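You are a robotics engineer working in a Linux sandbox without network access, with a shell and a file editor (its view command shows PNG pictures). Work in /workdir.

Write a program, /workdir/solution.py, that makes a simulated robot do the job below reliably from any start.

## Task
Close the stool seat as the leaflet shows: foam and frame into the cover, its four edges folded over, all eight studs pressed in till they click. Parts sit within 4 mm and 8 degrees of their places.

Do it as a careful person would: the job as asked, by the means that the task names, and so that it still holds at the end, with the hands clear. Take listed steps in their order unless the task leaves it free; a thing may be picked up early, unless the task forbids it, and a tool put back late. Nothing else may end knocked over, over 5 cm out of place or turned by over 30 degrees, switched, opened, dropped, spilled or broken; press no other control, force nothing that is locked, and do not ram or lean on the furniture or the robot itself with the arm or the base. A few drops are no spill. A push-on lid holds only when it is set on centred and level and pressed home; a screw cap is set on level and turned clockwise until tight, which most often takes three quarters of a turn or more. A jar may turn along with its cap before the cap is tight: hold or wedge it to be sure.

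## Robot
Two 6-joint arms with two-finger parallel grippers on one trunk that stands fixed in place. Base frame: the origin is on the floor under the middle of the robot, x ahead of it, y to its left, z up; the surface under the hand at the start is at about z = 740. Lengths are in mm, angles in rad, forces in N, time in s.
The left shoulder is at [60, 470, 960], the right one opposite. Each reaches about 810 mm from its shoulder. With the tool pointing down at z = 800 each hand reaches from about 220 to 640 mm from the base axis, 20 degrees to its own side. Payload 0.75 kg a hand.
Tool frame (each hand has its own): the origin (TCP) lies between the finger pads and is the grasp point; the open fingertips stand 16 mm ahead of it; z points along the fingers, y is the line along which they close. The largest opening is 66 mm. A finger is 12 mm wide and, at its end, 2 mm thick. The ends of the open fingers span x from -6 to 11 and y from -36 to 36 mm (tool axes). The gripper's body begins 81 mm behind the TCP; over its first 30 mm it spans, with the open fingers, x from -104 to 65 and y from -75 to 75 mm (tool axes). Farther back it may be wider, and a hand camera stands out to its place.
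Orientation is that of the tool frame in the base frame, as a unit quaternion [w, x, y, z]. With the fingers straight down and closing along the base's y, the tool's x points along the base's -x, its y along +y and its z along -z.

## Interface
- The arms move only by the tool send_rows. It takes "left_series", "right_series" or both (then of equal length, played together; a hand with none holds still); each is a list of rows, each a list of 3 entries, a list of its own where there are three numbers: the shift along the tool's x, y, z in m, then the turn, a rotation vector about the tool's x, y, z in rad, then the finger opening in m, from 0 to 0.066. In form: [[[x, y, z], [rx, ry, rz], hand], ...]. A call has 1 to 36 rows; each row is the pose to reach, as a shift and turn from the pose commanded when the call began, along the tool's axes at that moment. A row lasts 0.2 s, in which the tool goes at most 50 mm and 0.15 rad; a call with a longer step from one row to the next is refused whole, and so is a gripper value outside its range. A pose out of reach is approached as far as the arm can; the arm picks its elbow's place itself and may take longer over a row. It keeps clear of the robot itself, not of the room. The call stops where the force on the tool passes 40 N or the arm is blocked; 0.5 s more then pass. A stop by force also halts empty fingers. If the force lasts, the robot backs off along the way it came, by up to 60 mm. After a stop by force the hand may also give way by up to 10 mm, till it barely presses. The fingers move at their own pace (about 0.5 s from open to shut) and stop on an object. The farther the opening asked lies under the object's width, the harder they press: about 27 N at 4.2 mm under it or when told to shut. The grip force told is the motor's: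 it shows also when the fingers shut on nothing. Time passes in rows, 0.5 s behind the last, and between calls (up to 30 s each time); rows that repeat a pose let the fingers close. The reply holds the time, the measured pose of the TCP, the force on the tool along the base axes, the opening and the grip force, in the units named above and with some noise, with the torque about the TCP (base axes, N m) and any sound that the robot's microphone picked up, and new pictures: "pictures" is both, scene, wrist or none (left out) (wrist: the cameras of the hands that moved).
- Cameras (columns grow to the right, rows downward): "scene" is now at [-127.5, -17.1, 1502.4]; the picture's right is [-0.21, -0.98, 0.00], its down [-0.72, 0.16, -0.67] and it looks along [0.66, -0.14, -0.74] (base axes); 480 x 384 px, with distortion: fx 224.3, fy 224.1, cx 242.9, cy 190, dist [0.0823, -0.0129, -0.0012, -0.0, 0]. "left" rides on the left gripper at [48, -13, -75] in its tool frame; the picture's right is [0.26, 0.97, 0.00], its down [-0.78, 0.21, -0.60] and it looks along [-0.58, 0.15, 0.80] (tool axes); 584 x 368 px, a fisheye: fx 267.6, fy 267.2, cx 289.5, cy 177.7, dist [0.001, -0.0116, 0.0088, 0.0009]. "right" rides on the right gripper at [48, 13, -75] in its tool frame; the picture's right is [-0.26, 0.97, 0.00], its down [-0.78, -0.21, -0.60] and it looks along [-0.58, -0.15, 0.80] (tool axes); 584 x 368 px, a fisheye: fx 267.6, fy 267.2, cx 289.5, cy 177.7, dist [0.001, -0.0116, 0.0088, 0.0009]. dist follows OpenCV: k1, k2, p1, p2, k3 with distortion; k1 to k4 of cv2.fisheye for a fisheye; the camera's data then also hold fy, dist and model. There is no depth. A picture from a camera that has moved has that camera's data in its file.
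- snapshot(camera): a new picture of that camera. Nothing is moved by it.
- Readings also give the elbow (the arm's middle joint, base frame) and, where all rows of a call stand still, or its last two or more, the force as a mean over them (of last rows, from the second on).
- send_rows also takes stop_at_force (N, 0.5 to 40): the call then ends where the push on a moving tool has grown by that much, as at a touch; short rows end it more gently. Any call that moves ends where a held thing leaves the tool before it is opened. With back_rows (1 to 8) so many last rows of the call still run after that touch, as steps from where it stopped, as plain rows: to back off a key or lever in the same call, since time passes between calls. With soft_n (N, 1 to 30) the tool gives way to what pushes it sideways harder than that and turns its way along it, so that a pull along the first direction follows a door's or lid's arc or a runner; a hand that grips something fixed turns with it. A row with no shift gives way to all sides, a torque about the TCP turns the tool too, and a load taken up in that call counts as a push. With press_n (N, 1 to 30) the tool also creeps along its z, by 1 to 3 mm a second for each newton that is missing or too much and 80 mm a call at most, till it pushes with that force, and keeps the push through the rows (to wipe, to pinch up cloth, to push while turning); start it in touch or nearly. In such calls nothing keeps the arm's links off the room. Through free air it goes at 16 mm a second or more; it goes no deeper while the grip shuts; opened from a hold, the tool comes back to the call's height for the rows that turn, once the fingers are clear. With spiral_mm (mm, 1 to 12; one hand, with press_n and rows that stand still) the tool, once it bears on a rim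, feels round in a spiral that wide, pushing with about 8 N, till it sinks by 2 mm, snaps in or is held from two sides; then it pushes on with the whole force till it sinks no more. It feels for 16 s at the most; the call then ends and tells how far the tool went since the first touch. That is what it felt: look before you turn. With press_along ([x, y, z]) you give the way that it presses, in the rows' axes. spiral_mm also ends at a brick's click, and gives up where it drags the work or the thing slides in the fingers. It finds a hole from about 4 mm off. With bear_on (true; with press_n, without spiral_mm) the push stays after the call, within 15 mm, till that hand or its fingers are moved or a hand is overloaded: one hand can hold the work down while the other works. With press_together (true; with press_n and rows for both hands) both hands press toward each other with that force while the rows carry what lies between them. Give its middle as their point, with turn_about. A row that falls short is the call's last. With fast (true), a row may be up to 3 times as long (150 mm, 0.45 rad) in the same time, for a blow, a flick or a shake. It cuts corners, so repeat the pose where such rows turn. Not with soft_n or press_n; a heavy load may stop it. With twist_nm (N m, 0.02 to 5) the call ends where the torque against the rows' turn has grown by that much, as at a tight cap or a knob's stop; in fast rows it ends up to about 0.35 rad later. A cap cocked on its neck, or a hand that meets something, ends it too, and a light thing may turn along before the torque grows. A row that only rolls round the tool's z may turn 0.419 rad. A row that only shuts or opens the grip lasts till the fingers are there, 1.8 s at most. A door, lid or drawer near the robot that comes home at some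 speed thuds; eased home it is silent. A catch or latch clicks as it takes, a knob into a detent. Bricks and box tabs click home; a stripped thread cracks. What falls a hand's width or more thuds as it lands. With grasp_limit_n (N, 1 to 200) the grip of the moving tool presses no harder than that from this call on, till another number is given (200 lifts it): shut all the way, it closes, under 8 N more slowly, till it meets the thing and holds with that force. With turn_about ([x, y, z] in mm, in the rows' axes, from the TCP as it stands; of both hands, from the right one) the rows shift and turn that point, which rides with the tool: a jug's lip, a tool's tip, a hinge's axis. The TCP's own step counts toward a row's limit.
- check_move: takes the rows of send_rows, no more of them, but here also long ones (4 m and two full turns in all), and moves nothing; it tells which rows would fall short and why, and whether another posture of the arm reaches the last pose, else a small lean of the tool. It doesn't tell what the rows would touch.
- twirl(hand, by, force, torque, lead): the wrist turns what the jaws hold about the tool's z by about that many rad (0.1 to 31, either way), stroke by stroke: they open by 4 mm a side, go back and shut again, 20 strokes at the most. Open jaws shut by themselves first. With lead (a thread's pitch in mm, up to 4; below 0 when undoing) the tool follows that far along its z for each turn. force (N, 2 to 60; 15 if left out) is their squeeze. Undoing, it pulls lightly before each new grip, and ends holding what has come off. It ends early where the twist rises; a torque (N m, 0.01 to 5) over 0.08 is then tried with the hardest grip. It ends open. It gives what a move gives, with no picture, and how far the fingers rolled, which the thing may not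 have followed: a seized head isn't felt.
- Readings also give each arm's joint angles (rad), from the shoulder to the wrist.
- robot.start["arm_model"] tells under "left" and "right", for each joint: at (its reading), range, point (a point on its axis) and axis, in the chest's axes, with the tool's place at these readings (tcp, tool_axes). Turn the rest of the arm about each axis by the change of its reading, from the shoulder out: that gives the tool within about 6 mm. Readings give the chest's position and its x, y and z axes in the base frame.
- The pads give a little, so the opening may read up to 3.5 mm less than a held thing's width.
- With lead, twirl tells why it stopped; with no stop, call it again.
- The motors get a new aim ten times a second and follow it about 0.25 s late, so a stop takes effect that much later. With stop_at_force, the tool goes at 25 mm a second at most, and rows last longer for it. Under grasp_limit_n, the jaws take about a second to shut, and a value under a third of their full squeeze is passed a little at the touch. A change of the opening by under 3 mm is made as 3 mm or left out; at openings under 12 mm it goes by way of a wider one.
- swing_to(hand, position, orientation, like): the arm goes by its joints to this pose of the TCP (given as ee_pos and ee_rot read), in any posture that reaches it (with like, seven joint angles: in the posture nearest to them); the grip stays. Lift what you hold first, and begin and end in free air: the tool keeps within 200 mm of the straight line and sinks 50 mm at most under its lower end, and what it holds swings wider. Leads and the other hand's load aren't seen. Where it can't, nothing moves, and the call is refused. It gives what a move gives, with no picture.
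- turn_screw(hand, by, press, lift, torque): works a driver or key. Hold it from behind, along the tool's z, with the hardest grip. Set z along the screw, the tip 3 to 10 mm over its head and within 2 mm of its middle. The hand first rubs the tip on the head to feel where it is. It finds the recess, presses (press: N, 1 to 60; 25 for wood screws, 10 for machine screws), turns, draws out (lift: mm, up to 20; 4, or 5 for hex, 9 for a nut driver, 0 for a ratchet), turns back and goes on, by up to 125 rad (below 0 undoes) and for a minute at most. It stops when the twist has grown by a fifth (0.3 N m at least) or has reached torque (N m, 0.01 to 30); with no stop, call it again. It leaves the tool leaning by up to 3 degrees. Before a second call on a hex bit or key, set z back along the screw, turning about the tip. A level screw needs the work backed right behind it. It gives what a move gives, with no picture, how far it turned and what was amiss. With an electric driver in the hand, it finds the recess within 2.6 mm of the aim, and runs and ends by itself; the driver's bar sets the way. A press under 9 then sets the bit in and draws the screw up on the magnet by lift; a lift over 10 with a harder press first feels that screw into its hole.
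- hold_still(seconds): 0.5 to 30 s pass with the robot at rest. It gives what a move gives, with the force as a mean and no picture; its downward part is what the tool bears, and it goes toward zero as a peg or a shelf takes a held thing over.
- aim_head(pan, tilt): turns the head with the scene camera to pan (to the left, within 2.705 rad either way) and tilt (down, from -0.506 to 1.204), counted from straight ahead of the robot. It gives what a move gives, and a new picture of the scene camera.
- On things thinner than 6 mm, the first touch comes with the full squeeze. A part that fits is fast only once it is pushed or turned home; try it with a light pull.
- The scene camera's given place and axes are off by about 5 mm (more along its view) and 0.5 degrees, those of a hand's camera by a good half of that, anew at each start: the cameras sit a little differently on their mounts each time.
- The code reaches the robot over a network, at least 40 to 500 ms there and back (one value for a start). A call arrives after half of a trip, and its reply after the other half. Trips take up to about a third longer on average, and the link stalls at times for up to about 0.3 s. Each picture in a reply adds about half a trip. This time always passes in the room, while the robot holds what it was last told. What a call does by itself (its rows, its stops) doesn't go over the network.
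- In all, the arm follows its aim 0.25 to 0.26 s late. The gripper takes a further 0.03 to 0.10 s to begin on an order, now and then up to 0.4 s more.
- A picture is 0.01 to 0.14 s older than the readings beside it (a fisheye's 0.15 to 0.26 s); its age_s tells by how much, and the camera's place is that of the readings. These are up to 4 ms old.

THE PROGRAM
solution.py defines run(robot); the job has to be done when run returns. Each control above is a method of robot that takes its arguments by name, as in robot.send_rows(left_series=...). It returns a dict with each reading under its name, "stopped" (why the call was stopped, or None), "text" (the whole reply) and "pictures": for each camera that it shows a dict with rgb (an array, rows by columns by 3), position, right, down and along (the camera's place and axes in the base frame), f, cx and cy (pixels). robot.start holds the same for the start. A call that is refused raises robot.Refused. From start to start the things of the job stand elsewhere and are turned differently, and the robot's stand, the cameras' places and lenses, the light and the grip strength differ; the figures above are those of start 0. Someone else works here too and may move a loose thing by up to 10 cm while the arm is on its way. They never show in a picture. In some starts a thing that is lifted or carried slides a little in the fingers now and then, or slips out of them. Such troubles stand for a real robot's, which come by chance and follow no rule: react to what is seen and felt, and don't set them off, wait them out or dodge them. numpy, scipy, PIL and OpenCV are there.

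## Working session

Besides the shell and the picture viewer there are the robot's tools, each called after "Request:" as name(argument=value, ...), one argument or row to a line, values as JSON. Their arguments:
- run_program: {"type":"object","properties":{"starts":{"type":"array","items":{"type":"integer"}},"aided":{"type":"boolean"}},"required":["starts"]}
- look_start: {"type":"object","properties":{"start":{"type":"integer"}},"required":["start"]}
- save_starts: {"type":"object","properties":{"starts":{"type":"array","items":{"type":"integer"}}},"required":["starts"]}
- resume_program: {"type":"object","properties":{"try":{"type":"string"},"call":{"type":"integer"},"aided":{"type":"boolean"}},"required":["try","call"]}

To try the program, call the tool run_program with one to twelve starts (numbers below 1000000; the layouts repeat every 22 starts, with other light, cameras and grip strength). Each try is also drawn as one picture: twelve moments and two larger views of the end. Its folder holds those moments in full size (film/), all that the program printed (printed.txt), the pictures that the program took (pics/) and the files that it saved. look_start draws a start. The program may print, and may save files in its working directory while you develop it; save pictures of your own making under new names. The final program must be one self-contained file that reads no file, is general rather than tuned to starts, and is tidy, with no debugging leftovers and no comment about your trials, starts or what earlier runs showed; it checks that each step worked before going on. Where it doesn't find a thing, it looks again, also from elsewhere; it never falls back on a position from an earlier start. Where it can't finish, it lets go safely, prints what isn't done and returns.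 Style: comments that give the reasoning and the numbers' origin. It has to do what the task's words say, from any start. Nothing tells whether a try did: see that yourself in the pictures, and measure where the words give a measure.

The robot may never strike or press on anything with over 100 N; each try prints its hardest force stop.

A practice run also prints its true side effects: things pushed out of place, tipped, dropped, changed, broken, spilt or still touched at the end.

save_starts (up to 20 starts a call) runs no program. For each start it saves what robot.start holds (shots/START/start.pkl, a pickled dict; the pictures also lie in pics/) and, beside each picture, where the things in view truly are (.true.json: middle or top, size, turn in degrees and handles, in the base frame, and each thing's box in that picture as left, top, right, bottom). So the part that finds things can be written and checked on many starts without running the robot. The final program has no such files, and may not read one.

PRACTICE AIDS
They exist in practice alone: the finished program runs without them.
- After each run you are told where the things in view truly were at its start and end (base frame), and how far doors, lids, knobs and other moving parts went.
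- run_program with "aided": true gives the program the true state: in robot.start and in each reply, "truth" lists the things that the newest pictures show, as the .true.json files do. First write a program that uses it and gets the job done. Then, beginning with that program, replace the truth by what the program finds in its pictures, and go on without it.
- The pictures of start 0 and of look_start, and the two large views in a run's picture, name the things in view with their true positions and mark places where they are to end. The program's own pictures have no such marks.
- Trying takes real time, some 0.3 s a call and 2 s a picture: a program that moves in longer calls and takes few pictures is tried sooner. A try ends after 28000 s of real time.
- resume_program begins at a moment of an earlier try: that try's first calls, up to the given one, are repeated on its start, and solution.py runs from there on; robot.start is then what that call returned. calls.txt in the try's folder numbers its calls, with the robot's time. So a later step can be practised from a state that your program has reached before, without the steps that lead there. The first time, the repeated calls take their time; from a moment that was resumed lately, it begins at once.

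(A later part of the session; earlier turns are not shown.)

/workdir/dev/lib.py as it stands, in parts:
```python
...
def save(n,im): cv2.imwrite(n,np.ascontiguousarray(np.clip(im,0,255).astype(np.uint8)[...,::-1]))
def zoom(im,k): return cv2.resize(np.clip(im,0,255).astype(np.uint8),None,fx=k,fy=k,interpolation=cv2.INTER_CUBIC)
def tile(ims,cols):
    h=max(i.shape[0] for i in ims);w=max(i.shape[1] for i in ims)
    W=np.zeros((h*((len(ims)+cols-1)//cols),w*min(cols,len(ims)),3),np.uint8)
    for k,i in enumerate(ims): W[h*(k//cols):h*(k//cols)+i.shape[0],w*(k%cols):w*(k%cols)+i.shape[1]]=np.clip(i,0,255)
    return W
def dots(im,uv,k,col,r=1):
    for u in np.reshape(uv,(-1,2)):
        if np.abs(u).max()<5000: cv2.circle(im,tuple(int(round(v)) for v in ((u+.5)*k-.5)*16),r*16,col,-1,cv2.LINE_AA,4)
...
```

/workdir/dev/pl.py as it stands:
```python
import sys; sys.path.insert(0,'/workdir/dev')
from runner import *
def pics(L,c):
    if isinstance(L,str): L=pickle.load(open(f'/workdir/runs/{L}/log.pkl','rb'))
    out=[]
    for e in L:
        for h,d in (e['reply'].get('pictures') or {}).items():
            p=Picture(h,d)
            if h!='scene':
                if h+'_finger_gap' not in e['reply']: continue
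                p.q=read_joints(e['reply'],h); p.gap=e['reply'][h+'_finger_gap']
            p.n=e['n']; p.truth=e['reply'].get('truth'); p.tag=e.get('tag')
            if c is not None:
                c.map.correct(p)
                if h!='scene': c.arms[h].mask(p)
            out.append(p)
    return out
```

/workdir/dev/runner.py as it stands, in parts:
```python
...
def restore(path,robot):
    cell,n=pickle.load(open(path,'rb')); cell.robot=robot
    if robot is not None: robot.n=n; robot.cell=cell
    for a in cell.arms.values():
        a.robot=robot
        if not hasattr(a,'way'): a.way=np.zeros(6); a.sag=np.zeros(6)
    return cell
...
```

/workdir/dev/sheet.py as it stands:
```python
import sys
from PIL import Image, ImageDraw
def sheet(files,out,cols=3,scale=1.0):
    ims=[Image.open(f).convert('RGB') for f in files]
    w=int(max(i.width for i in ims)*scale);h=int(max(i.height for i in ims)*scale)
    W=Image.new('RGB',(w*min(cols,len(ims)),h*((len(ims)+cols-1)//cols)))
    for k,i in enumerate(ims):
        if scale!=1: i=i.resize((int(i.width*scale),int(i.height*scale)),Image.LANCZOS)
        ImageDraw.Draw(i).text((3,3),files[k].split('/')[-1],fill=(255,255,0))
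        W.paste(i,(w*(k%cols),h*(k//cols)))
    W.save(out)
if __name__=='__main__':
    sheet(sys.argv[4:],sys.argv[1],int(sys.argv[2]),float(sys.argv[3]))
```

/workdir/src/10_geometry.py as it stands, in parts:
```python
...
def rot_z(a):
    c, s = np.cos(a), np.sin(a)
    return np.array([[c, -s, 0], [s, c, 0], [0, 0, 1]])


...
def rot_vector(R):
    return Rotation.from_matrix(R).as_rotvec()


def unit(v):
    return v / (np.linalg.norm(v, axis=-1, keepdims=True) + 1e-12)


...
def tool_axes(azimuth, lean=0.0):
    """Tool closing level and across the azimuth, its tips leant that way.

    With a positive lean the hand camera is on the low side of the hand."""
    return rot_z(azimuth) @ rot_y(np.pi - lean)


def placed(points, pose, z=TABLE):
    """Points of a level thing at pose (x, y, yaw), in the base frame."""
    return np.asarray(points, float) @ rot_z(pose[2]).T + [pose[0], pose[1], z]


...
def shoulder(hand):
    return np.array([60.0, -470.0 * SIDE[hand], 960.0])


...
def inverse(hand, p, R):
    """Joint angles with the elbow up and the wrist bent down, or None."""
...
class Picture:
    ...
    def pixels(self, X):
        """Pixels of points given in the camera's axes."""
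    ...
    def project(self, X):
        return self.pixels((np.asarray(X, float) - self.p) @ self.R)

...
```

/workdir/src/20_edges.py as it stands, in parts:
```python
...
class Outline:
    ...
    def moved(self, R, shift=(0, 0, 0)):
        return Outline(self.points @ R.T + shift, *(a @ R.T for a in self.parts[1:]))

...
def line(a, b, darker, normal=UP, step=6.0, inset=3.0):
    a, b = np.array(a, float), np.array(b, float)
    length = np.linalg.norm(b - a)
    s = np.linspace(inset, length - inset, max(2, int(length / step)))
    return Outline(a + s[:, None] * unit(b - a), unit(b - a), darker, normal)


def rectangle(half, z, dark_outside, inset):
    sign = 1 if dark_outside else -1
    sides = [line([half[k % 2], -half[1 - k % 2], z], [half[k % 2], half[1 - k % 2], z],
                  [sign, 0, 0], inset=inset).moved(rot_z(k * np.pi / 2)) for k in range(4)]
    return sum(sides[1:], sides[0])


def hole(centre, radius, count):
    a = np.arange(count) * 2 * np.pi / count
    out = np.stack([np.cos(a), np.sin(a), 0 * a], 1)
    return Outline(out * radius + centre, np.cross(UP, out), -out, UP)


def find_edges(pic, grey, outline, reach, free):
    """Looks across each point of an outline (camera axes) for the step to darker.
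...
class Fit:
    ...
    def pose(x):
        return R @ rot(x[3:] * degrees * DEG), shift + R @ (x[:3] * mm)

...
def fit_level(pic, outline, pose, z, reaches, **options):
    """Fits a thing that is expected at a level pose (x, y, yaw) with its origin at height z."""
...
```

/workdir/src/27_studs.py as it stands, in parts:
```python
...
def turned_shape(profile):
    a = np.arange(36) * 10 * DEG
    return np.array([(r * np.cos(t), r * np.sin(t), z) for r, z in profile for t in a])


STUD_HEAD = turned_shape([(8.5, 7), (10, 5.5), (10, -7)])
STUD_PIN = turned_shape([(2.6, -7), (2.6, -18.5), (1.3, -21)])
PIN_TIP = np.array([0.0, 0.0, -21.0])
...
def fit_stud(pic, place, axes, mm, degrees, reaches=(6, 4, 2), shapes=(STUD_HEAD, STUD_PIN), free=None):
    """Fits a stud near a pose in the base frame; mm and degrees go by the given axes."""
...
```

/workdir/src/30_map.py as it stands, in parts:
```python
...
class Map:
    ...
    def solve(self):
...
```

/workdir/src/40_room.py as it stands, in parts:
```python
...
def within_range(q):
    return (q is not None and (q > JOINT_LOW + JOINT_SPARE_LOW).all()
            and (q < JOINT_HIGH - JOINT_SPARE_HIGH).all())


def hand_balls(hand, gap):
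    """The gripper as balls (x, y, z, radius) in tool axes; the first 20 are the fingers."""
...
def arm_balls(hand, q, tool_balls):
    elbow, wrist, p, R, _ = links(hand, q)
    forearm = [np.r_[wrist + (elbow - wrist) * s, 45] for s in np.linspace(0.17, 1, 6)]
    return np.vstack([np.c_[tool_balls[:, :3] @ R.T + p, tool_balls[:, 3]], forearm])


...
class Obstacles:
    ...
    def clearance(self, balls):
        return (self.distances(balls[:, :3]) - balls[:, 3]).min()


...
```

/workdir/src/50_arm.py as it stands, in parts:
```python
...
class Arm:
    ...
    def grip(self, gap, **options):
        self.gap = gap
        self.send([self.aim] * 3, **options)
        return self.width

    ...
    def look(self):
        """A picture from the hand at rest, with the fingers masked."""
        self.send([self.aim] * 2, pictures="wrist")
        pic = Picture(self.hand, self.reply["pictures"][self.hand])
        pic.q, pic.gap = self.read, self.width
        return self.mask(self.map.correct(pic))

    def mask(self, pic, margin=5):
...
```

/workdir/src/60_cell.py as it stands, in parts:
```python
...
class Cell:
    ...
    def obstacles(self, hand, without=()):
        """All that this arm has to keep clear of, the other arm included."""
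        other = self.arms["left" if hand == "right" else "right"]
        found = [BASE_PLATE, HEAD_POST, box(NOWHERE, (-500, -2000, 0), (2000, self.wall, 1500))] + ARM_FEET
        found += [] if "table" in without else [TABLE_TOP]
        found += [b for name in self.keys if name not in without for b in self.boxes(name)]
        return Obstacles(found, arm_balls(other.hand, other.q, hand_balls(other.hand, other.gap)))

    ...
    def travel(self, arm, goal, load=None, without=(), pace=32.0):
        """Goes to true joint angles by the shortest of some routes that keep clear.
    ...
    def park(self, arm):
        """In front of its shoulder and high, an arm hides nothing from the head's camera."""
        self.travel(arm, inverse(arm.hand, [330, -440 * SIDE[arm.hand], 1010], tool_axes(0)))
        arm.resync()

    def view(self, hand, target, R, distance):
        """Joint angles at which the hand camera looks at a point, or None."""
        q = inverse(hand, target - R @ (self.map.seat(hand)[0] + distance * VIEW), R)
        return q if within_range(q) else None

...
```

View /workdir/view/a.png

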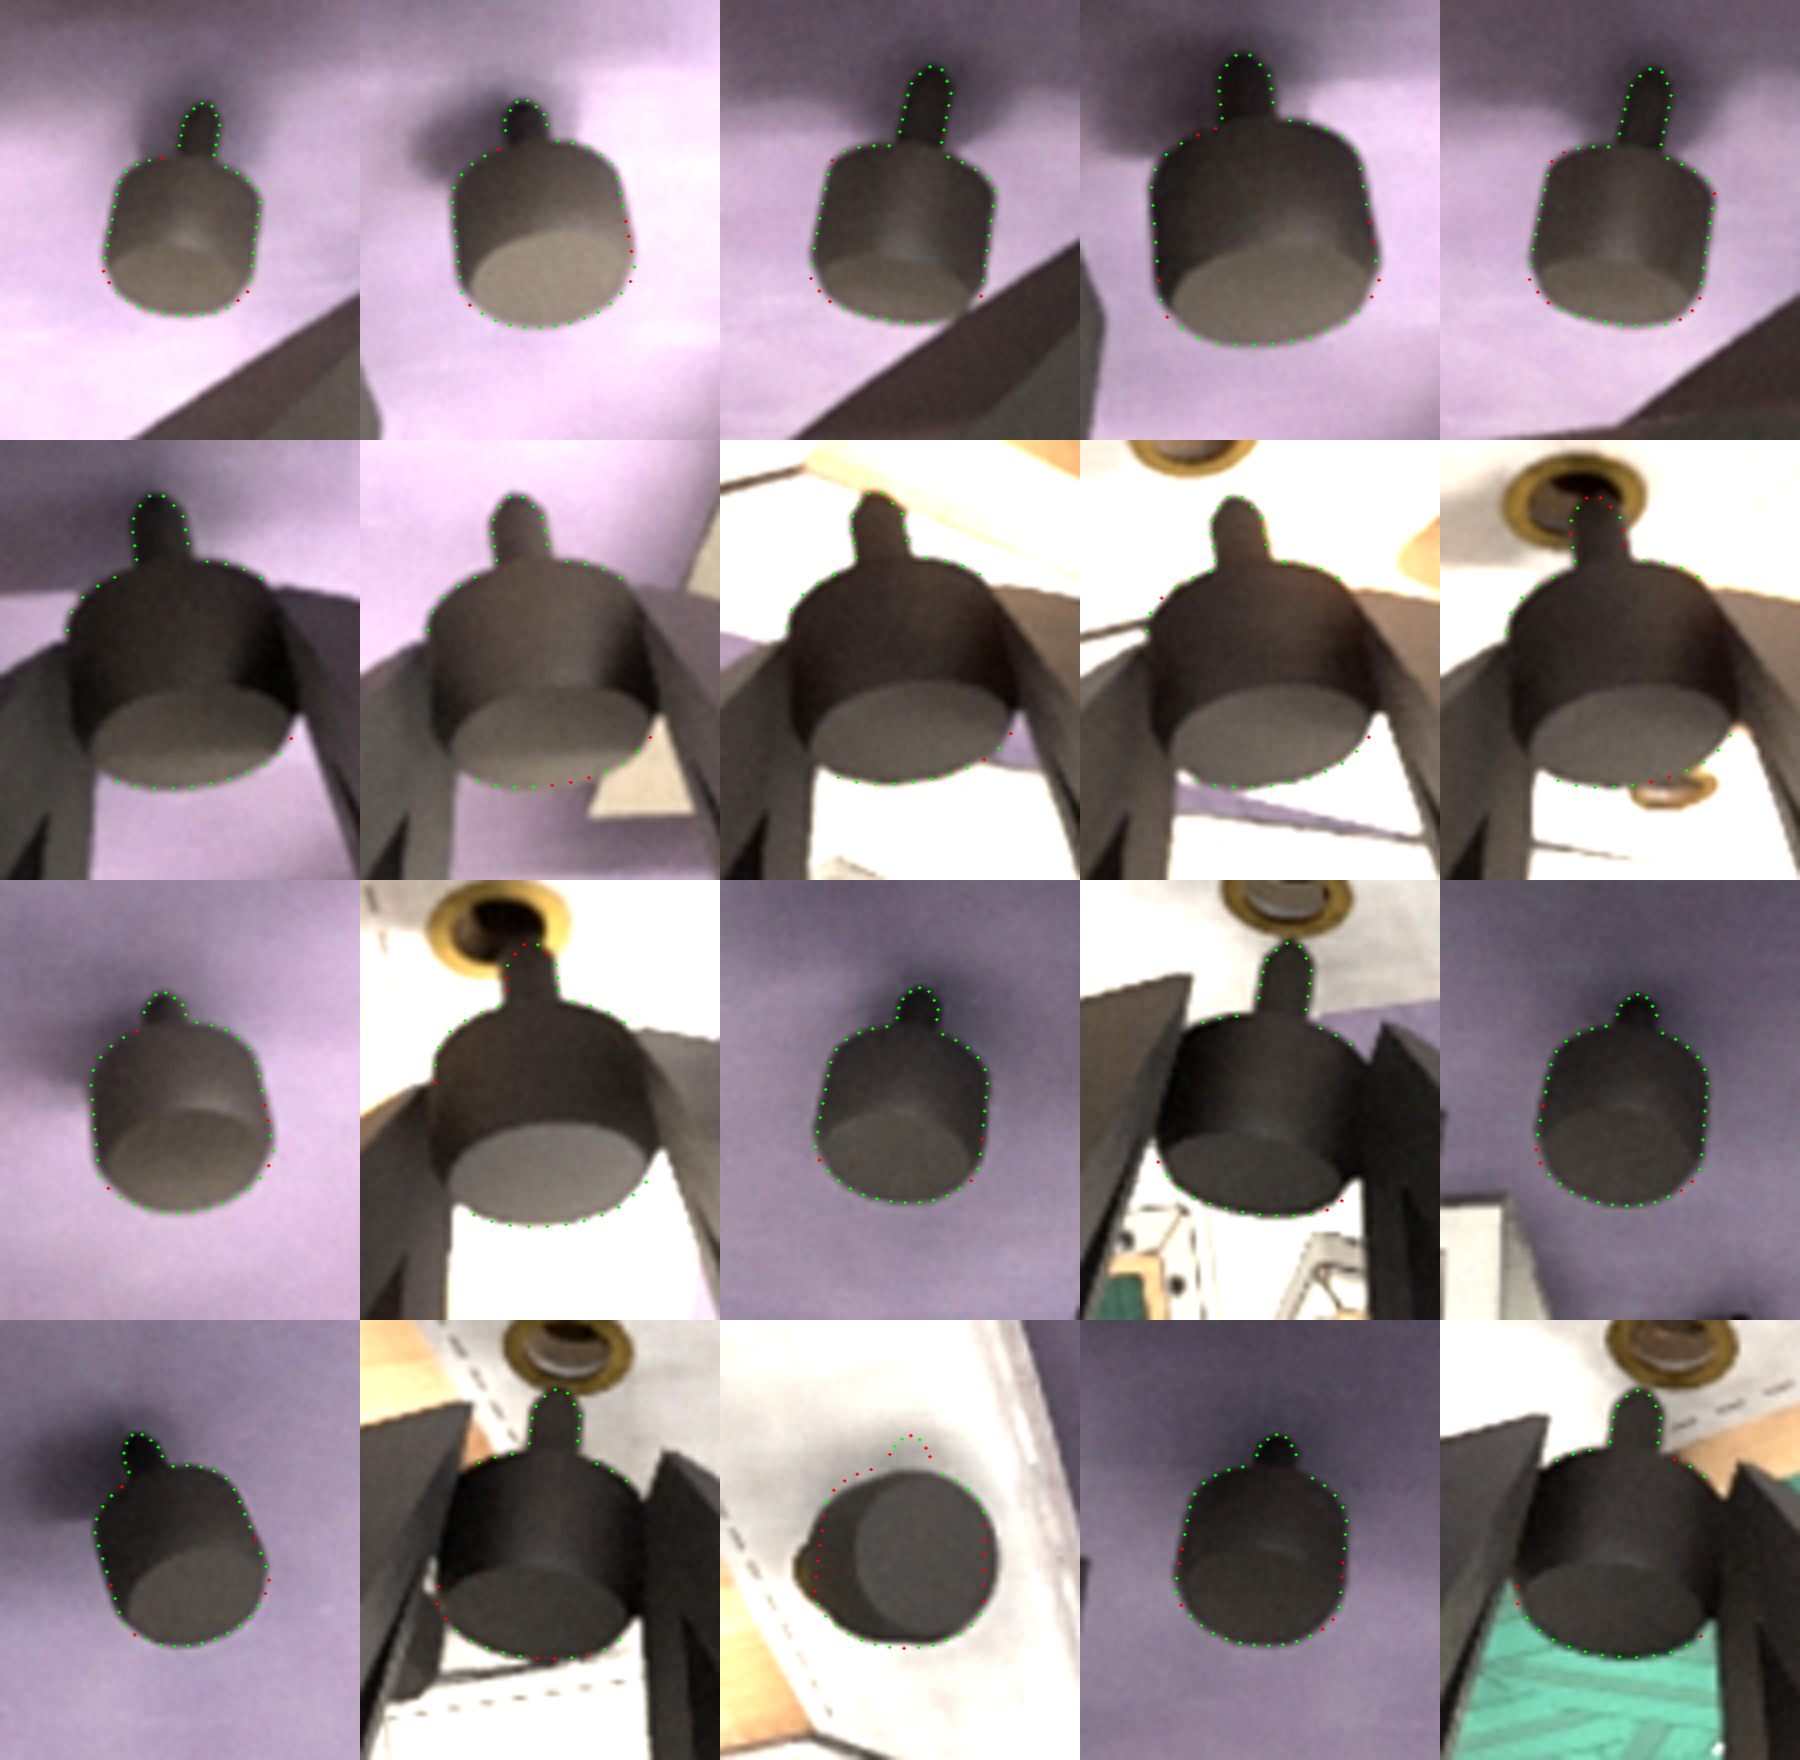

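```bash
cd /workdir; cat > dev/t25.py <<'E'
from pl import *
import lib
c=restore('/workdir/runs/026_start3/ck_loose.pkl',None)
obs=[]
for run in ('018_start3','026_start3'):
  for p in pics(run,c):
    if p.name=='scene': continue
    for t in p.truth or []:
        if t['name']!='seat stud' or t['tilt']>1: continue
        X=np.array(t['centre'])+[0,0,7]; d=np.linalg.norm(X-p.p); uv=p.project(X)
        if d>230 or not(45<uv[1]<320 and 60<uv[0]<520) or (X[2]>805 and X[2]<816): continue
        c.arms[p.name].mask(p,2)
        f=fit_stud(p,X,np.eye(3),4,[5,5,.01],(14,10,6,4,2))
        if f.count<25 or f.share<.8: continue
        seen,found,uv,ac=find_edges(p,p.bright,f.outline,2,p.free); obs.append((p,X,uv[found]))
print(len(obs))
def shapes(s):
    return turned_shape([(s[0],7),(s[1],3.5),(s[2],0),(s[3],-3.5),(s[4],s[8])]),turned_shape([(s[5],s[8]),(s[5],s[6]),(s[7],-21)])
def sd(poly,P):
    a,b=poly,np.roll(poly,-1,0); n=unit((b-a)[:,::-1]*[1,-1]); n*=np.sign(((a-poly.mean(0))*n).sum(1))[:,None]
    return ((P[:,None]-a)*n).sum(2).max(1)
def res(s,x,o):
    p,X,uv=o; out=[]
    for S in shapes(s):
        u=p.project(S@rot([x[3]*.01,x[4]*.01,0]).T+X+x[:3]); out.append(sd(u[cv2.convexHull(u.astype(np.float32),returnPoints=False)[:,0]],uv))
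    return np.r_[(np.minimum(*out)-s[9])/.25,x[:3]/2,x[3:]]
def all_(v): return np.concatenate([res(v[:10],v[10+5*i:15+5*i],o) for i,o in enumerate(obs)])
v=np.r_[8.5,9.2,9.5,9.5,9.5,2.5,-18.5,1.3,-7,0,np.zeros(5*len(obs))]
from scipy.sparse import lil_matrix
m=[len(o[2])+5 for o in obs]; S=lil_matrix((sum(m),len(v)),dtype=int); S[:,:10]=1; r=0
for i,k in enumerate(m): S[r:r+k,10+5*i:15+5*i]=1; r+=k
for loss,fs in (('linear',1),('soft_l1',1.5)):
    q=least_squares(all_,v,jac_sparsity=S,loss=loss,f_scale=fs,max_nfev=40,diff_step=None); v=q.x; print(v[:10],np.sqrt((q.fun**2).mean())*.25)
for i,(p,X,uv) in enumerate(obs): x=v[10+5*i:15+5*i]; print(p.name,p.n,'d %.0f'%np.linalg.norm(X-p.p),x,'along %.1f'%(x[:3]@unit(X-p.p)))
E
cd dev; time python t25.py
```

```text
25
[  8.6   10.2    9.26   7.86  10.01   3.05 -18.51  -1.8   -5.42  -0.53] 0.17894865928777876
[  8.6   10.18   9.26   7.86  10.     3.05 -18.49  -1.77  -5.38  -0.53] 0.18016280989519695
right 165 d 173 [ 0.7  -0.46 -0.09 -0.34 -0.97] along 0.7
right 165 d 159 [ 1.44 -1.89 -0.15  0.83 -0.51] along 0.8
right 167 d 138 [ 1.6  -0.38 -0.84  0.17  0.57] along 1.8
right 167 d 118 [ 2.16 -1.39 -0.76  0.16 -0.1 ] along 1.9
right 171 d 118 [ 2.08 -0.69 -1.25  0.59  1.4 ] along 2.5
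right 171 d 93 [ 2.58 -1.35 -1.26  0.45  1.2 ] along 2.6
right 173 d 118 [ 2.11 -0.56 -1.27  0.51  1.15] along 2.4
right 173 d 92 [ 2.28 -0.67 -1.19 -0.52  0.84] along 2.4
right 175 d 205 [ 0.5  -0.57 -0.09 -0.21 -0.89] along 0.6
right 175 d 160 [ 1.22 -0.21  0.19 -0.3  -0.39] along 0.6
right 175 d 91 [ 3.51 -1.27 -1.97 -0.68 -0.02] along 3.7
right 177 d 93 [ 2.82 -0.45  0.08 -0.05  0.66] along 1.7
right 180 d 93 [ 3.26 -0.19 -0.89 -0.14  0.79] along 2.7
right 205 d 118 [ 1.8  -1.2  -1.55 -0.06 -0.14] along 2.3
left 229 d 167 [ 2.08 -1.02  4.16 -0.86 -0.04] along -0.4
left 229 d 192 [ 1.38 -1.97  3.58 -0.95  0.06] along -1.5
left 229 d 126 [ 3.11 -0.34  3.85 -0.55 -0.11] along -0.4
left 242 d 102 [ 2.67 -1.07  1.92  0.12 -1.13] along 1.4
left 252 d 185 [ 1.76 -1.62  4.63 -1.36 -0.09] along -0.6
left 252 d 126 [ 3.8  -1.32  3.99 -1.07 -0.34] along -0.1
left 252 d 134 [ 3.06 -1.88  3.44 -0.51 -0.23] along -1.1
left 263 d 101 [ 3.65 -1.01  1.67 -1.87  1.44] along 1.9
left 276 d 126 [ 3.84 -1.4   4.32 -1.06 -0.12] along -0.3
left 286 d 102 [ 3.76  0.14  0.98 -1.22  0.55] along 1.1
left 301 d 124 [ 3.51 -2.07  4.51 -0.95  0.01] along 0.4
real	0m24.984s
user	0m24.806s
sys	0m0.186s
```

```bash
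cd /workdir; python - <<'E'
s=open('dev/t25.py').read()
s=s[:s.index('def shapes')]+'''
def shapes(s):
    return turned_shape([(s[0],7),(10,s[1]),(10,s[2]),(s[3],s[4])]),turned_shape([(s[5],s[4]),(s[8],s[6]),(s[7],-21)])
def sd(poly,P):
    a,b=poly,np.roll(poly,-1,0); n=unit((b-a)[:,::-1]*[1,-1]); n*=np.sign(((a-poly.mean(0))*n).sum(1))[:,None]
    return ((P[:,None]-a)*n).sum(2).max(1)
def res(s,x,o):
    p,X,uv=o; out=[]
    for S in shapes(s):
        u=p.project(S@rot([x[3]*.01,x[4]*.01,0]).T+X+x[:3]); out.append(sd(u[cv2.convexHull(u.astype(np.float32),returnPoints=False)[:,0]],uv))
    return np.r_[(np.minimum(*out)-x[5])/.25,x[:3]/5,x[3:5],(x[5]-s[9])/.15,(s[:9]-v0[:9])/8]
def all_(v): return np.concatenate([res(v[:10],v[10+6*i:16+6*i],o) for i,o in enumerate(obs)])
v0=v=np.r_[8.5,3.5,-4,9.5,-6,2.7,-18,1.5,2.9,-.2,np.zeros(6*len(obs))]
from scipy.sparse import lil_matrix
m=[len(o[2])+15 for o in obs]; S=lil_matrix((sum(m),len(v)),dtype=int); S[:,:10]=1; r=0
for i,k in enumerate(m): S[r:r+k,10+6*i:16+6*i]=1; r+=k
from scipy.optimize._numdiff import approx_derivative
for it in range(14):
    f=all_(v); J=approx_derivative(all_,v,method='2-point',abs_step=0.02,sparsity=S).toarray(); w=1/(1+(f/2)**2)
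    v=v-np.linalg.solve(J.T*w@J+np.eye(len(v))*(3 if it<5 else .03),J.T@(w*f))
print(v[:10],np.sqrt((f**2).mean())*.25)
for i,(p,X,uv) in enumerate(obs): x=v[10+6*i:16+6*i]; print(p.name,p.n,'d %.0f'%np.linalg.norm(X-p.p),x,'along %.1f'%(x[:3]@unit(X-p.p)))
'''
open('dev/t25.py','w').write(s)
E
cd dev; time python t25.py
```

```text
25
[  8.54   4.35  -4.29   9.94  -5.27   3.2  -18.69   1.64   2.89  -0.32] 0.12625960457881896
right 165 d 173 [ 1.21 -0.64 -0.64 -0.38 -1.12 -0.36] along 1.4
right 165 d 159 [ 1.66 -1.86 -0.47  0.84 -0.72 -0.37] along 1.2
right 167 d 138 [ 2.15 -0.64 -1.33  0.08  0.36 -0.3 ] along 2.6
right 167 d 118 [ 2.27 -1.37 -0.94  0.16 -0.23 -0.33] along 2.1
right 171 d 118 [ 2.29 -0.82 -1.45  0.46  1.15 -0.32] along 2.8
right 171 d 93 [ 2.42 -1.37 -1.22  0.51  0.93 -0.39] along 2.5
right 173 d 118 [ 2.1  -0.56 -1.34  0.4   0.86 -0.38] along 2.5
right 173 d 92 [ 2.1  -0.7  -1.14 -0.46  0.64 -0.39] along 2.3
right 175 d 205 [ 2.1  -0.95 -1.37 -0.23 -0.9  -0.31] along 2.6
right 175 d 160 [ 1.29 -0.26 -0.   -0.37 -0.53 -0.41] along 0.8
right 175 d 91 [ 3.4  -1.29 -1.95 -0.6  -0.21 -0.36] along 3.6
right 177 d 93 [ 2.79 -0.47  0.03  0.08  0.51 -0.34] along 1.7
right 180 d 93 [ 3.06 -0.3  -0.8  -0.03  0.62 -0.41] along 2.5
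right 205 d 118 [ 1.77 -1.21 -1.62  0.02 -0.34 -0.38] along 2.3
left 229 d 167 [ 3.21 -0.9   3.45 -0.84 -0.2  -0.29] along 0.9
left 229 d 192 [ 3.38 -0.72  2.39 -0.92 -0.09 -0.22] along 1.1
left 229 d 126 [ 3.83 -0.68  3.1  -0.59 -0.33 -0.19] along 0.7
left 242 d 102 [ 2.89 -1.24  1.69  0.01 -1.29 -0.27] along 1.7
left 252 d 185 [ 4.49 -2.02  3.1  -1.3  -0.16 -0.18] along 2.6
left 252 d 126 [ 4.05 -1.41  3.66 -1.05 -0.51 -0.32] along 0.4
left 252 d 134 [ 3.07 -1.87  3.35 -0.38 -0.46 -0.38] along -1.0
left 263 d 101 [ 3.88 -1.17  1.41 -2.    1.23 -0.25] along 2.2
left 276 d 126 [ 4.21 -1.47  3.87 -1.08 -0.31 -0.29] along 0.3
left 286 d 102 [ 3.96 -0.09  0.7  -1.32  0.5  -0.25] along 1.5
left 301 d 124 [ 4.09 -2.25  4.01 -0.93 -0.21 -0.25] along 1.2
real	0m9.340s
user	0m10.543s
sys	0m0.177s
```

```bash
cd /workdir; python - <<'E'
s=open('src/27_studs.py').read()
s=s.replace("[(8.5, 7), (10, 5.5), (10, -7)]","[(8.5, 7), (10, 4.4), (10, -5.2)]").replace("[(2.6, -7), (2.6, -18.5), (1.3, -21)]","[(3.1, -5.2), (2.9, -18.7), (1.6, -21)]")
open('src/27_studs.py','w').write(s)
E
cat > dev/exp.py <<'E'
def experiment(robot):
    c=restore('/workdir/runs/017_start3/ck_flaps.pkl',robot); cv=c.pose('cover'); print(cv,c.keys,c.folded)
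    rng=np.random.default_rng(1)
    for a in c.arms.values(): c.park(a)
    for hand,a in c.arms.items():
        a.grip(20); n=0; obs=c.obstacles(hand)
        while n<12:
            h=placed(HOLES[rng.integers(8)]+[0,0,68],cv); az=np.arctan2(*(h-shoulder(hand))[1::-1])+rng.uniform(-70,70)*DEG
            if n<7: R=tool_axes(az,rng.uniform(25,48)*DEG); q=inverse(hand,h+rng.uniform(25,45)*UP-R@TIP,R)
            else: R=tool_axes(az,rng.uniform(-25,10)*DEG); q=c.view(hand,(h+placed([0,0,68],cv))/2,R,rng.uniform(150,240))
            if not within_range(q) or q[4]<.5 or obs.clearance(arm_balls(hand,q,hand_balls(hand,20)))<15: continue
            c.travel(a,q); a.look(); n+=1
        c.park(a)
    robot.snapshot(camera='scene')
E
```

```text
(no output)
```

Request:
resume_program(
  try="017_start3",
  call=160,
  aided=true,
)

```text
start 3: the program ran to its end; ended at 429 s after 59 calls; force stops 0; side effects: none; picture: runs/038_start3/film.png
truly, at the start (base frame, mm): sewn seat cover middle [394.0, -57.0, 764.0], turned -101.0 degrees; cored foam cushion middle [360.0, 262.0, 760.0], turned -4.0 degrees; webbed stool frame middle [344.0, -415.0, 750.0], turned -2.0 degrees; seat stud middle [689.0, 220.0, 754.0], turned -39.0 degrees; seat stud middle [613.0, 215.0, 754.0], turned -160.0 degrees; seat stud middle [614.0, 292.0, 754.0], turned -133.0 degrees; seat stud middle [554.0, 158.0, 754.0], turned -42.0 degrees; seat stud middle [692.0, -342.0, 754.0], turned 0.0 degrees; seat stud middle [621.0, -356.0, 754.0], turned -108.0 degrees; seat stud middle [606.0, -290.0, 754.0], turned -31.0 degrees; right cover edge middle [365.0, -215.0, 790.0], turned to 132.0 degrees (shut 0.0, open 140.0); notched rail middle [418.0, 785.0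, 764.0], turned -90.0 degrees; front cover edge middle [251.0, -30.0, 790.0], turned to 132.0 degrees (shut 0.0, open 140.0); back cover edge middle [537.0, -84.0, 790.0], turned to 132.0 degrees (shut 0.0, open 140.0); long cleat middle [353.0, 872.0, 746.0], turned -90.0 degrees; stud block middle [546.0, -360.0, 752.0], turned -90.0 degrees
truly, at the end (base frame, mm): sewn seat cover middle [395.0, -57.0, 764.0], turned -101.0 degrees; cored foam cushion middle [396.0, -55.0, 764.0], turned 79.0 degrees; webbed stool frame middle [395.0, -56.0, 794.0], turned -101.0 degrees; seat stud middle [689.0, 220.0, 754.0], turned -39.0 degrees; seat stud middle [613.0, 215.0, 754.0], turned -160.0 degrees; seat stud middle [614.0, 292.0, 754.0], turned -133.0 degrees; seat stud middle [554.0, 158.0, 754.0], turned -42.0 degrees; seat stud middle [580.0, -8.0, 754.0], turned -102.0 degrees; seat stud middle [692.0, -342.0, 754.0], turned 0.0 degrees; seat stud middle [621.0, -356.0, 754.0], turned -108.0 degrees; seat stud middle [606.0, -290.0, 754.0], turned -31.0 degrees; right cover edge middle [371.0, -183.0, 803.0], turned to -0.0 degrees (shut 0.0, open 140.0); stud block middle [546.0, -360.0, 752.0], turned -90.0 degrees; stud block middle [546.0, 300.0, 752.0], turned -90.0 degrees; notched rail middle [418.0, 785.0, 764.0], turned -90.0 degrees; left cover edge middle [419.0, 68.0, 803.0], turned to -0.0 degrees (shut 0.0, open 140.0)
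truly, parts that move: right cover edge turns from 0 (shut) to 140 (open) degrees: 132 at the start, -0 to 132.2 on the way, -0 at the end; front cover edge turns from 0 (shut) to 140 (open) degrees: 132 at the start, -0 to 132.2 on the way, -0 at the end; back cover edge turns from 0 (shut) to 140 (open) degrees: 132 at the start, -0 to 132.1 on the way, -0 at the end; left cover edge turns from 0 (shut) to 140 (open) degrees: 132 at the start, -0 to 132.3 on the way, -0 at the end
[396.18 -56.99   1.38] {'cover': ('cover', 3), 'leaflet': ('leaflet', 6)} {0, 1, 2, 3}
calls 219 real 82 s
```

```bash
cd /workdir; python dev/sheet.py view/a.png 4 0.8 $(ls runs/038_start3/pics/*_right.png | tail -12) $(ls runs/038_start3/pics/*_left.png | tail -12)
```

```text
(no output)
```

View /workdir/view/a.png

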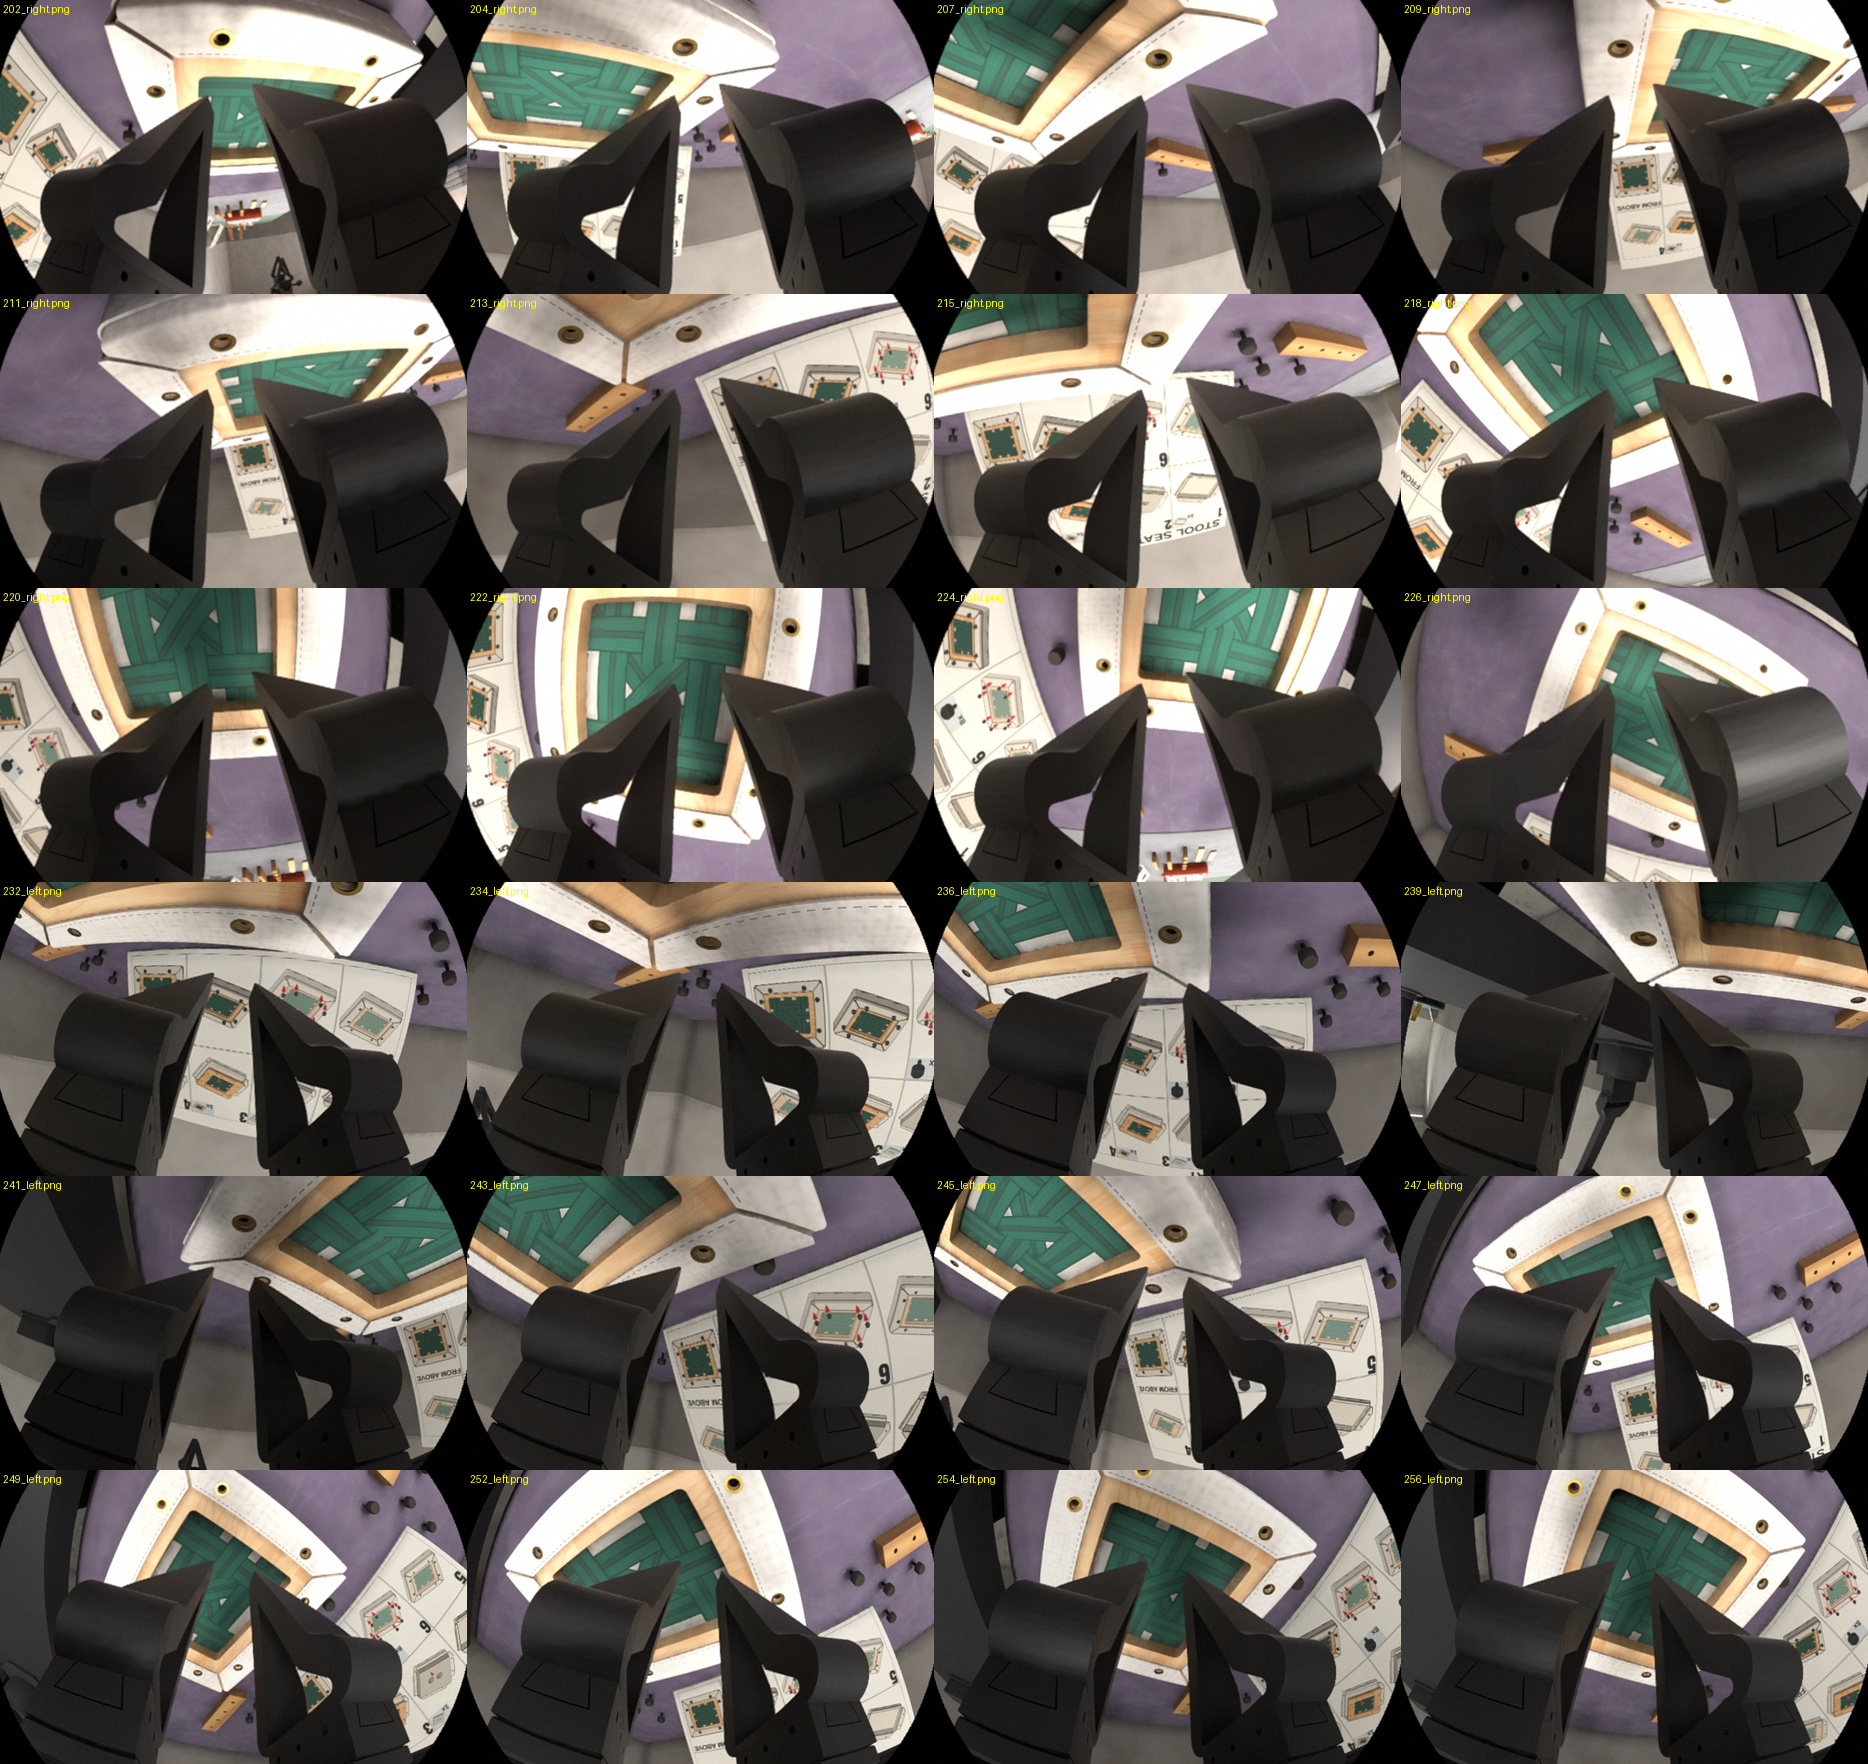

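```bash
cd /workdir; cat > dev/t26.py <<'E'
from pl import *
from scipy.optimize._numdiff import approx_derivative
c=restore('/workdir/runs/017_start3/ck_flaps.pkl',None); cv=np.r_[395,-57,79*DEG]
P=[p for p in pics('038_start3',c) if p.name!='scene']
def shut(s):
    re,ze,i0,i1,zi,o0,o1,zo,fx,fy,fa,h0,h1,h2,h3=s
    H=np.array([(x*a,y*b,ze) for x,y in ((h0,h1),(h2,h3)) for a in (1,-1) for b in (1,-1)])
    parts=[hole(h,re,16) for h in H]
    for k in range(4):
        i,o,half=((i0,o0,84),(i1,o1,99))[k%2]
        parts+=[(line([i,-half,zi],[i,half,zi],[-1,0,0],step=8)+line([o,-half-22,zo],[o,half+22,zo],[1,0,0],[-1,0,0],step=10)).moved(rot_z(k*np.pi/2))]
    parts+=[rectangle((81,71),64,False,8).moved(rot_z(fa*DEG),[fx,fy,0])]
    return sum(parts[1:],parts[0])
s0=s=np.array([7.5,67.5,99.5,84.5,67,141,126,67,0,0,0,117,58,70,102.])
grey=lambda p:(p.rgb[...,0]+2*p.rgb[...,2])/3
for it in range(3):
    O=shut(s); fits=[fit_level(p,O,cv,TABLE,(14,10,6,4,3,2),mm=4,degrees=1,grey=grey(p)) for p in P]
    print([f'{f.count}/{f.seen.sum()}' for f in fits])
    E=[find_edges(p,grey(p),f.outline,3 if it<2 else 2,p.free) for p,f in zip(P,fits)]
    n=len(s)
    def res(v):
        O=shut(v[:n]); out=[(v[:n]-s0)/np.r_[[3]*11,[.3]*4]]
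        for i,(p,f,(seen,found,uv,ac)) in enumerate(zip(P,fits,E)):
            x=v[n+7*i:n+7*i+7]; X=O.points[found]@(f.R@rot(x[3:6]*.01)).T+f.shift+x[:3]
            out+=[(((p.pixels(X)-uv[found])*ac[found]).sum(1)+x[6])/.4,np.r_[x[:6]/5,x[6]/.3]]
        return np.concatenate(out)
    v=np.r_[s,np.zeros(7*len(P))]
    for _ in range(4):
        f=res(v); J=approx_derivative(res,v,method='2-point',abs_step=.01); w=1/(1+f**2); w[:n]=1; v=v-np.linalg.solve(J.T*w@J,J.T@(w*f))
    s=v[:n]; print(s,np.median(np.abs(f))*.4,v[n+6::7].mean())
ims=[]
for p,f in zip(P,fits):
    print(p.name,p.n,f.place-np.r_[cv[:2],TABLE],'at cam',(p.p-f.place)@f.axes-(p.p-np.r_[cv[:2],TABLE])@rot_z(cv[2]),rot_vector(f.axes@rot_z(cv[2]).T)/DEG)
    im=zoom(p.rgb[:230],1.5); U=p.pixels(f.outline.points); dots(im,U[f.good],1.5,(0,255,0)); dots(im,U[f.seen&~f.good],1.5,(255,0,0)); ims.append(im)
save('/workdir/view/a.png',tile(ims[0:6]+ims[12:16],2))
E
cd dev; time python t26.py
```

```text
['92/152', '96/149', '82/126', '88/142', '123/190', '41/71', '56/95', '79/147', '79/130', '106/187', '63/112', '109/206', '66/122', '56/92', '51/98', '65/101', '99/156', '32/66', '43/69', '111/203', '114/230', '93/176', '97/203', '113/207']
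[  7.04  68.2  101.33  86.56  67.88 139.13 124.23  67.24   0.85   1.12  -0.01 116.08  57.74  69.46 101.37] 0.09924968265521378 0.1283431753310593
['134/151', '139/150', '125/125', '139/145', '180/190', '67/71', '91/95', '123/139', '119/127', '175/188', '106/111', '177/208', '113/119', '87/87', '90/93', '100/100', '154/156', '61/63', '69/70', '194/207', '189/222', '167/175', '197/203', '196/205']
[  7.15  68.26 101.34  86.53  67.83 139.04 124.12  67.28   0.88   1.1   -0.01 116.03  57.64  69.38 101.3 ] 0.08948888140576329 0.15886179029065478
['136/151', '140/150', '125/125', '140/145', '181/190', '68/71', '91/95', '123/139', '119/127', '175/188', '108/112', '177/208', '115/119', '87/87', '91/93', '100/100', '154/157', '62/63', '69/70', '196/204', '189/222', '171/176', '197/203', '198/205']
[  7.17  68.26 101.34  86.53  67.83 139.02 124.11  67.27   0.88   1.1   -0.01 116.01  57.62  69.36 101.28] 0.0908519542718 0.176361238173673
right 167 [ 2.23 -1.54  1.34] at cam [1.82 4.75 0.48] [0.44 0.44 0.22]
right 169 [2.18 0.06 1.37] at cam [ 0.39  2.4  -1.74] [0.11 0.1  0.21]
right 171 [ 2.16 -0.16  0.1 ] at cam [-0.32  2.36 -0.21] [ 0.05  0.04 -0.09]
right 173 [ 1.78 -0.79  1.93] at cam [ 1.52  3.12 -2.11] [0.26 0.23 0.21]
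right 175 [2.06 0.31 1.77] at cam [ 0.9   2.58 -1.87] [0.31 0.07 0.26]
right 177 [ 4.07 -2.02  0.44] at cam [ 1.43  4.37 -0.39] [ 0.11 -0.12  0.37]
right 179 [ 3.57 -0.16  0.17] at cam [-0.47  3.19 -0.12] [-0.01 -0.15 -0.01]
right 181 [ 2.03 -0.71  1.62] at cam [ 0.86  3.74 -2.05] [0.21 0.38 0.05]
right 183 [ 1.86 -0.62  1.28] at cam [ 0.93  2.86 -1.38] [0.21 0.2  0.03]
right 185 [ 2.61 -0.84  1.43] at cam [ 1.88  3.52 -1.37] [0.38 0.1  0.2 ]
right 187 [ 2.43 -0.67  0.95] at cam [ 1.62  3.73 -0.56] [ 0.38  0.22 -0.02]
right 189 [ 2.22 -0.8   1.62] at cam [ 2.61  3.91 -1.65] [0.51 0.23 0.08]
left 194 [ 2.71 -0.69  2.4 ] at cam [-0.67  2.87 -1.91] [-0.32  0.1   0.  ]
left 196 [ 2.8  -1.05  1.33] at cam [ 0.41  2.46 -1.42] [-0.06 -0.21  0.07]
left 198 [ 3.53 -0.73  2.24] at cam [-0.61  2.83 -1.62] [-0.26 -0.11  0.13]
left 200 [2.91 1.26 0.47] at cam [-0.52  2.16 -0.43] [ 0.47 -0.28  0.08]
left 202 [1.96 0.76 0.17] at cam [0.06 1.43 0.04] [ 0.31 -0.18  0.1 ]
left 204 [ 3.82 -0.61  2.04] at cam [-0.4   3.03 -2.01] [-0.09 -0.14  0.18]
left 206 [3.56 0.01 2.61] at cam [-0.83  3.05 -2.44] [-0.07 -0.06  0.08]
left 208 [1.88 0.49 1.77] at cam [ 0.68  1.21 -2.02] [ 0.21 -0.08  0.24]
left 210 [2.14 0.43 1.82] at cam [-0.02  1.29 -2.01] [ 0.13 -0.16  0.01]
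left 212 [2.21 0.34 1.53] at cam [ 0.21  1.73 -1.82] [ 0.16 -0.03  0.22]
left 214 [2.94 0.34 1.63] at cam [-0.3   1.78 -1.76] [ 0.08 -0.21  0.1 ]
left 216 [2.7  0.69 1.71] at cam [-0.14  1.69 -1.92] [ 0.16 -0.14  0.23]
real	0m16.320s
user	0m16.997s
sys	0m0.323s
```

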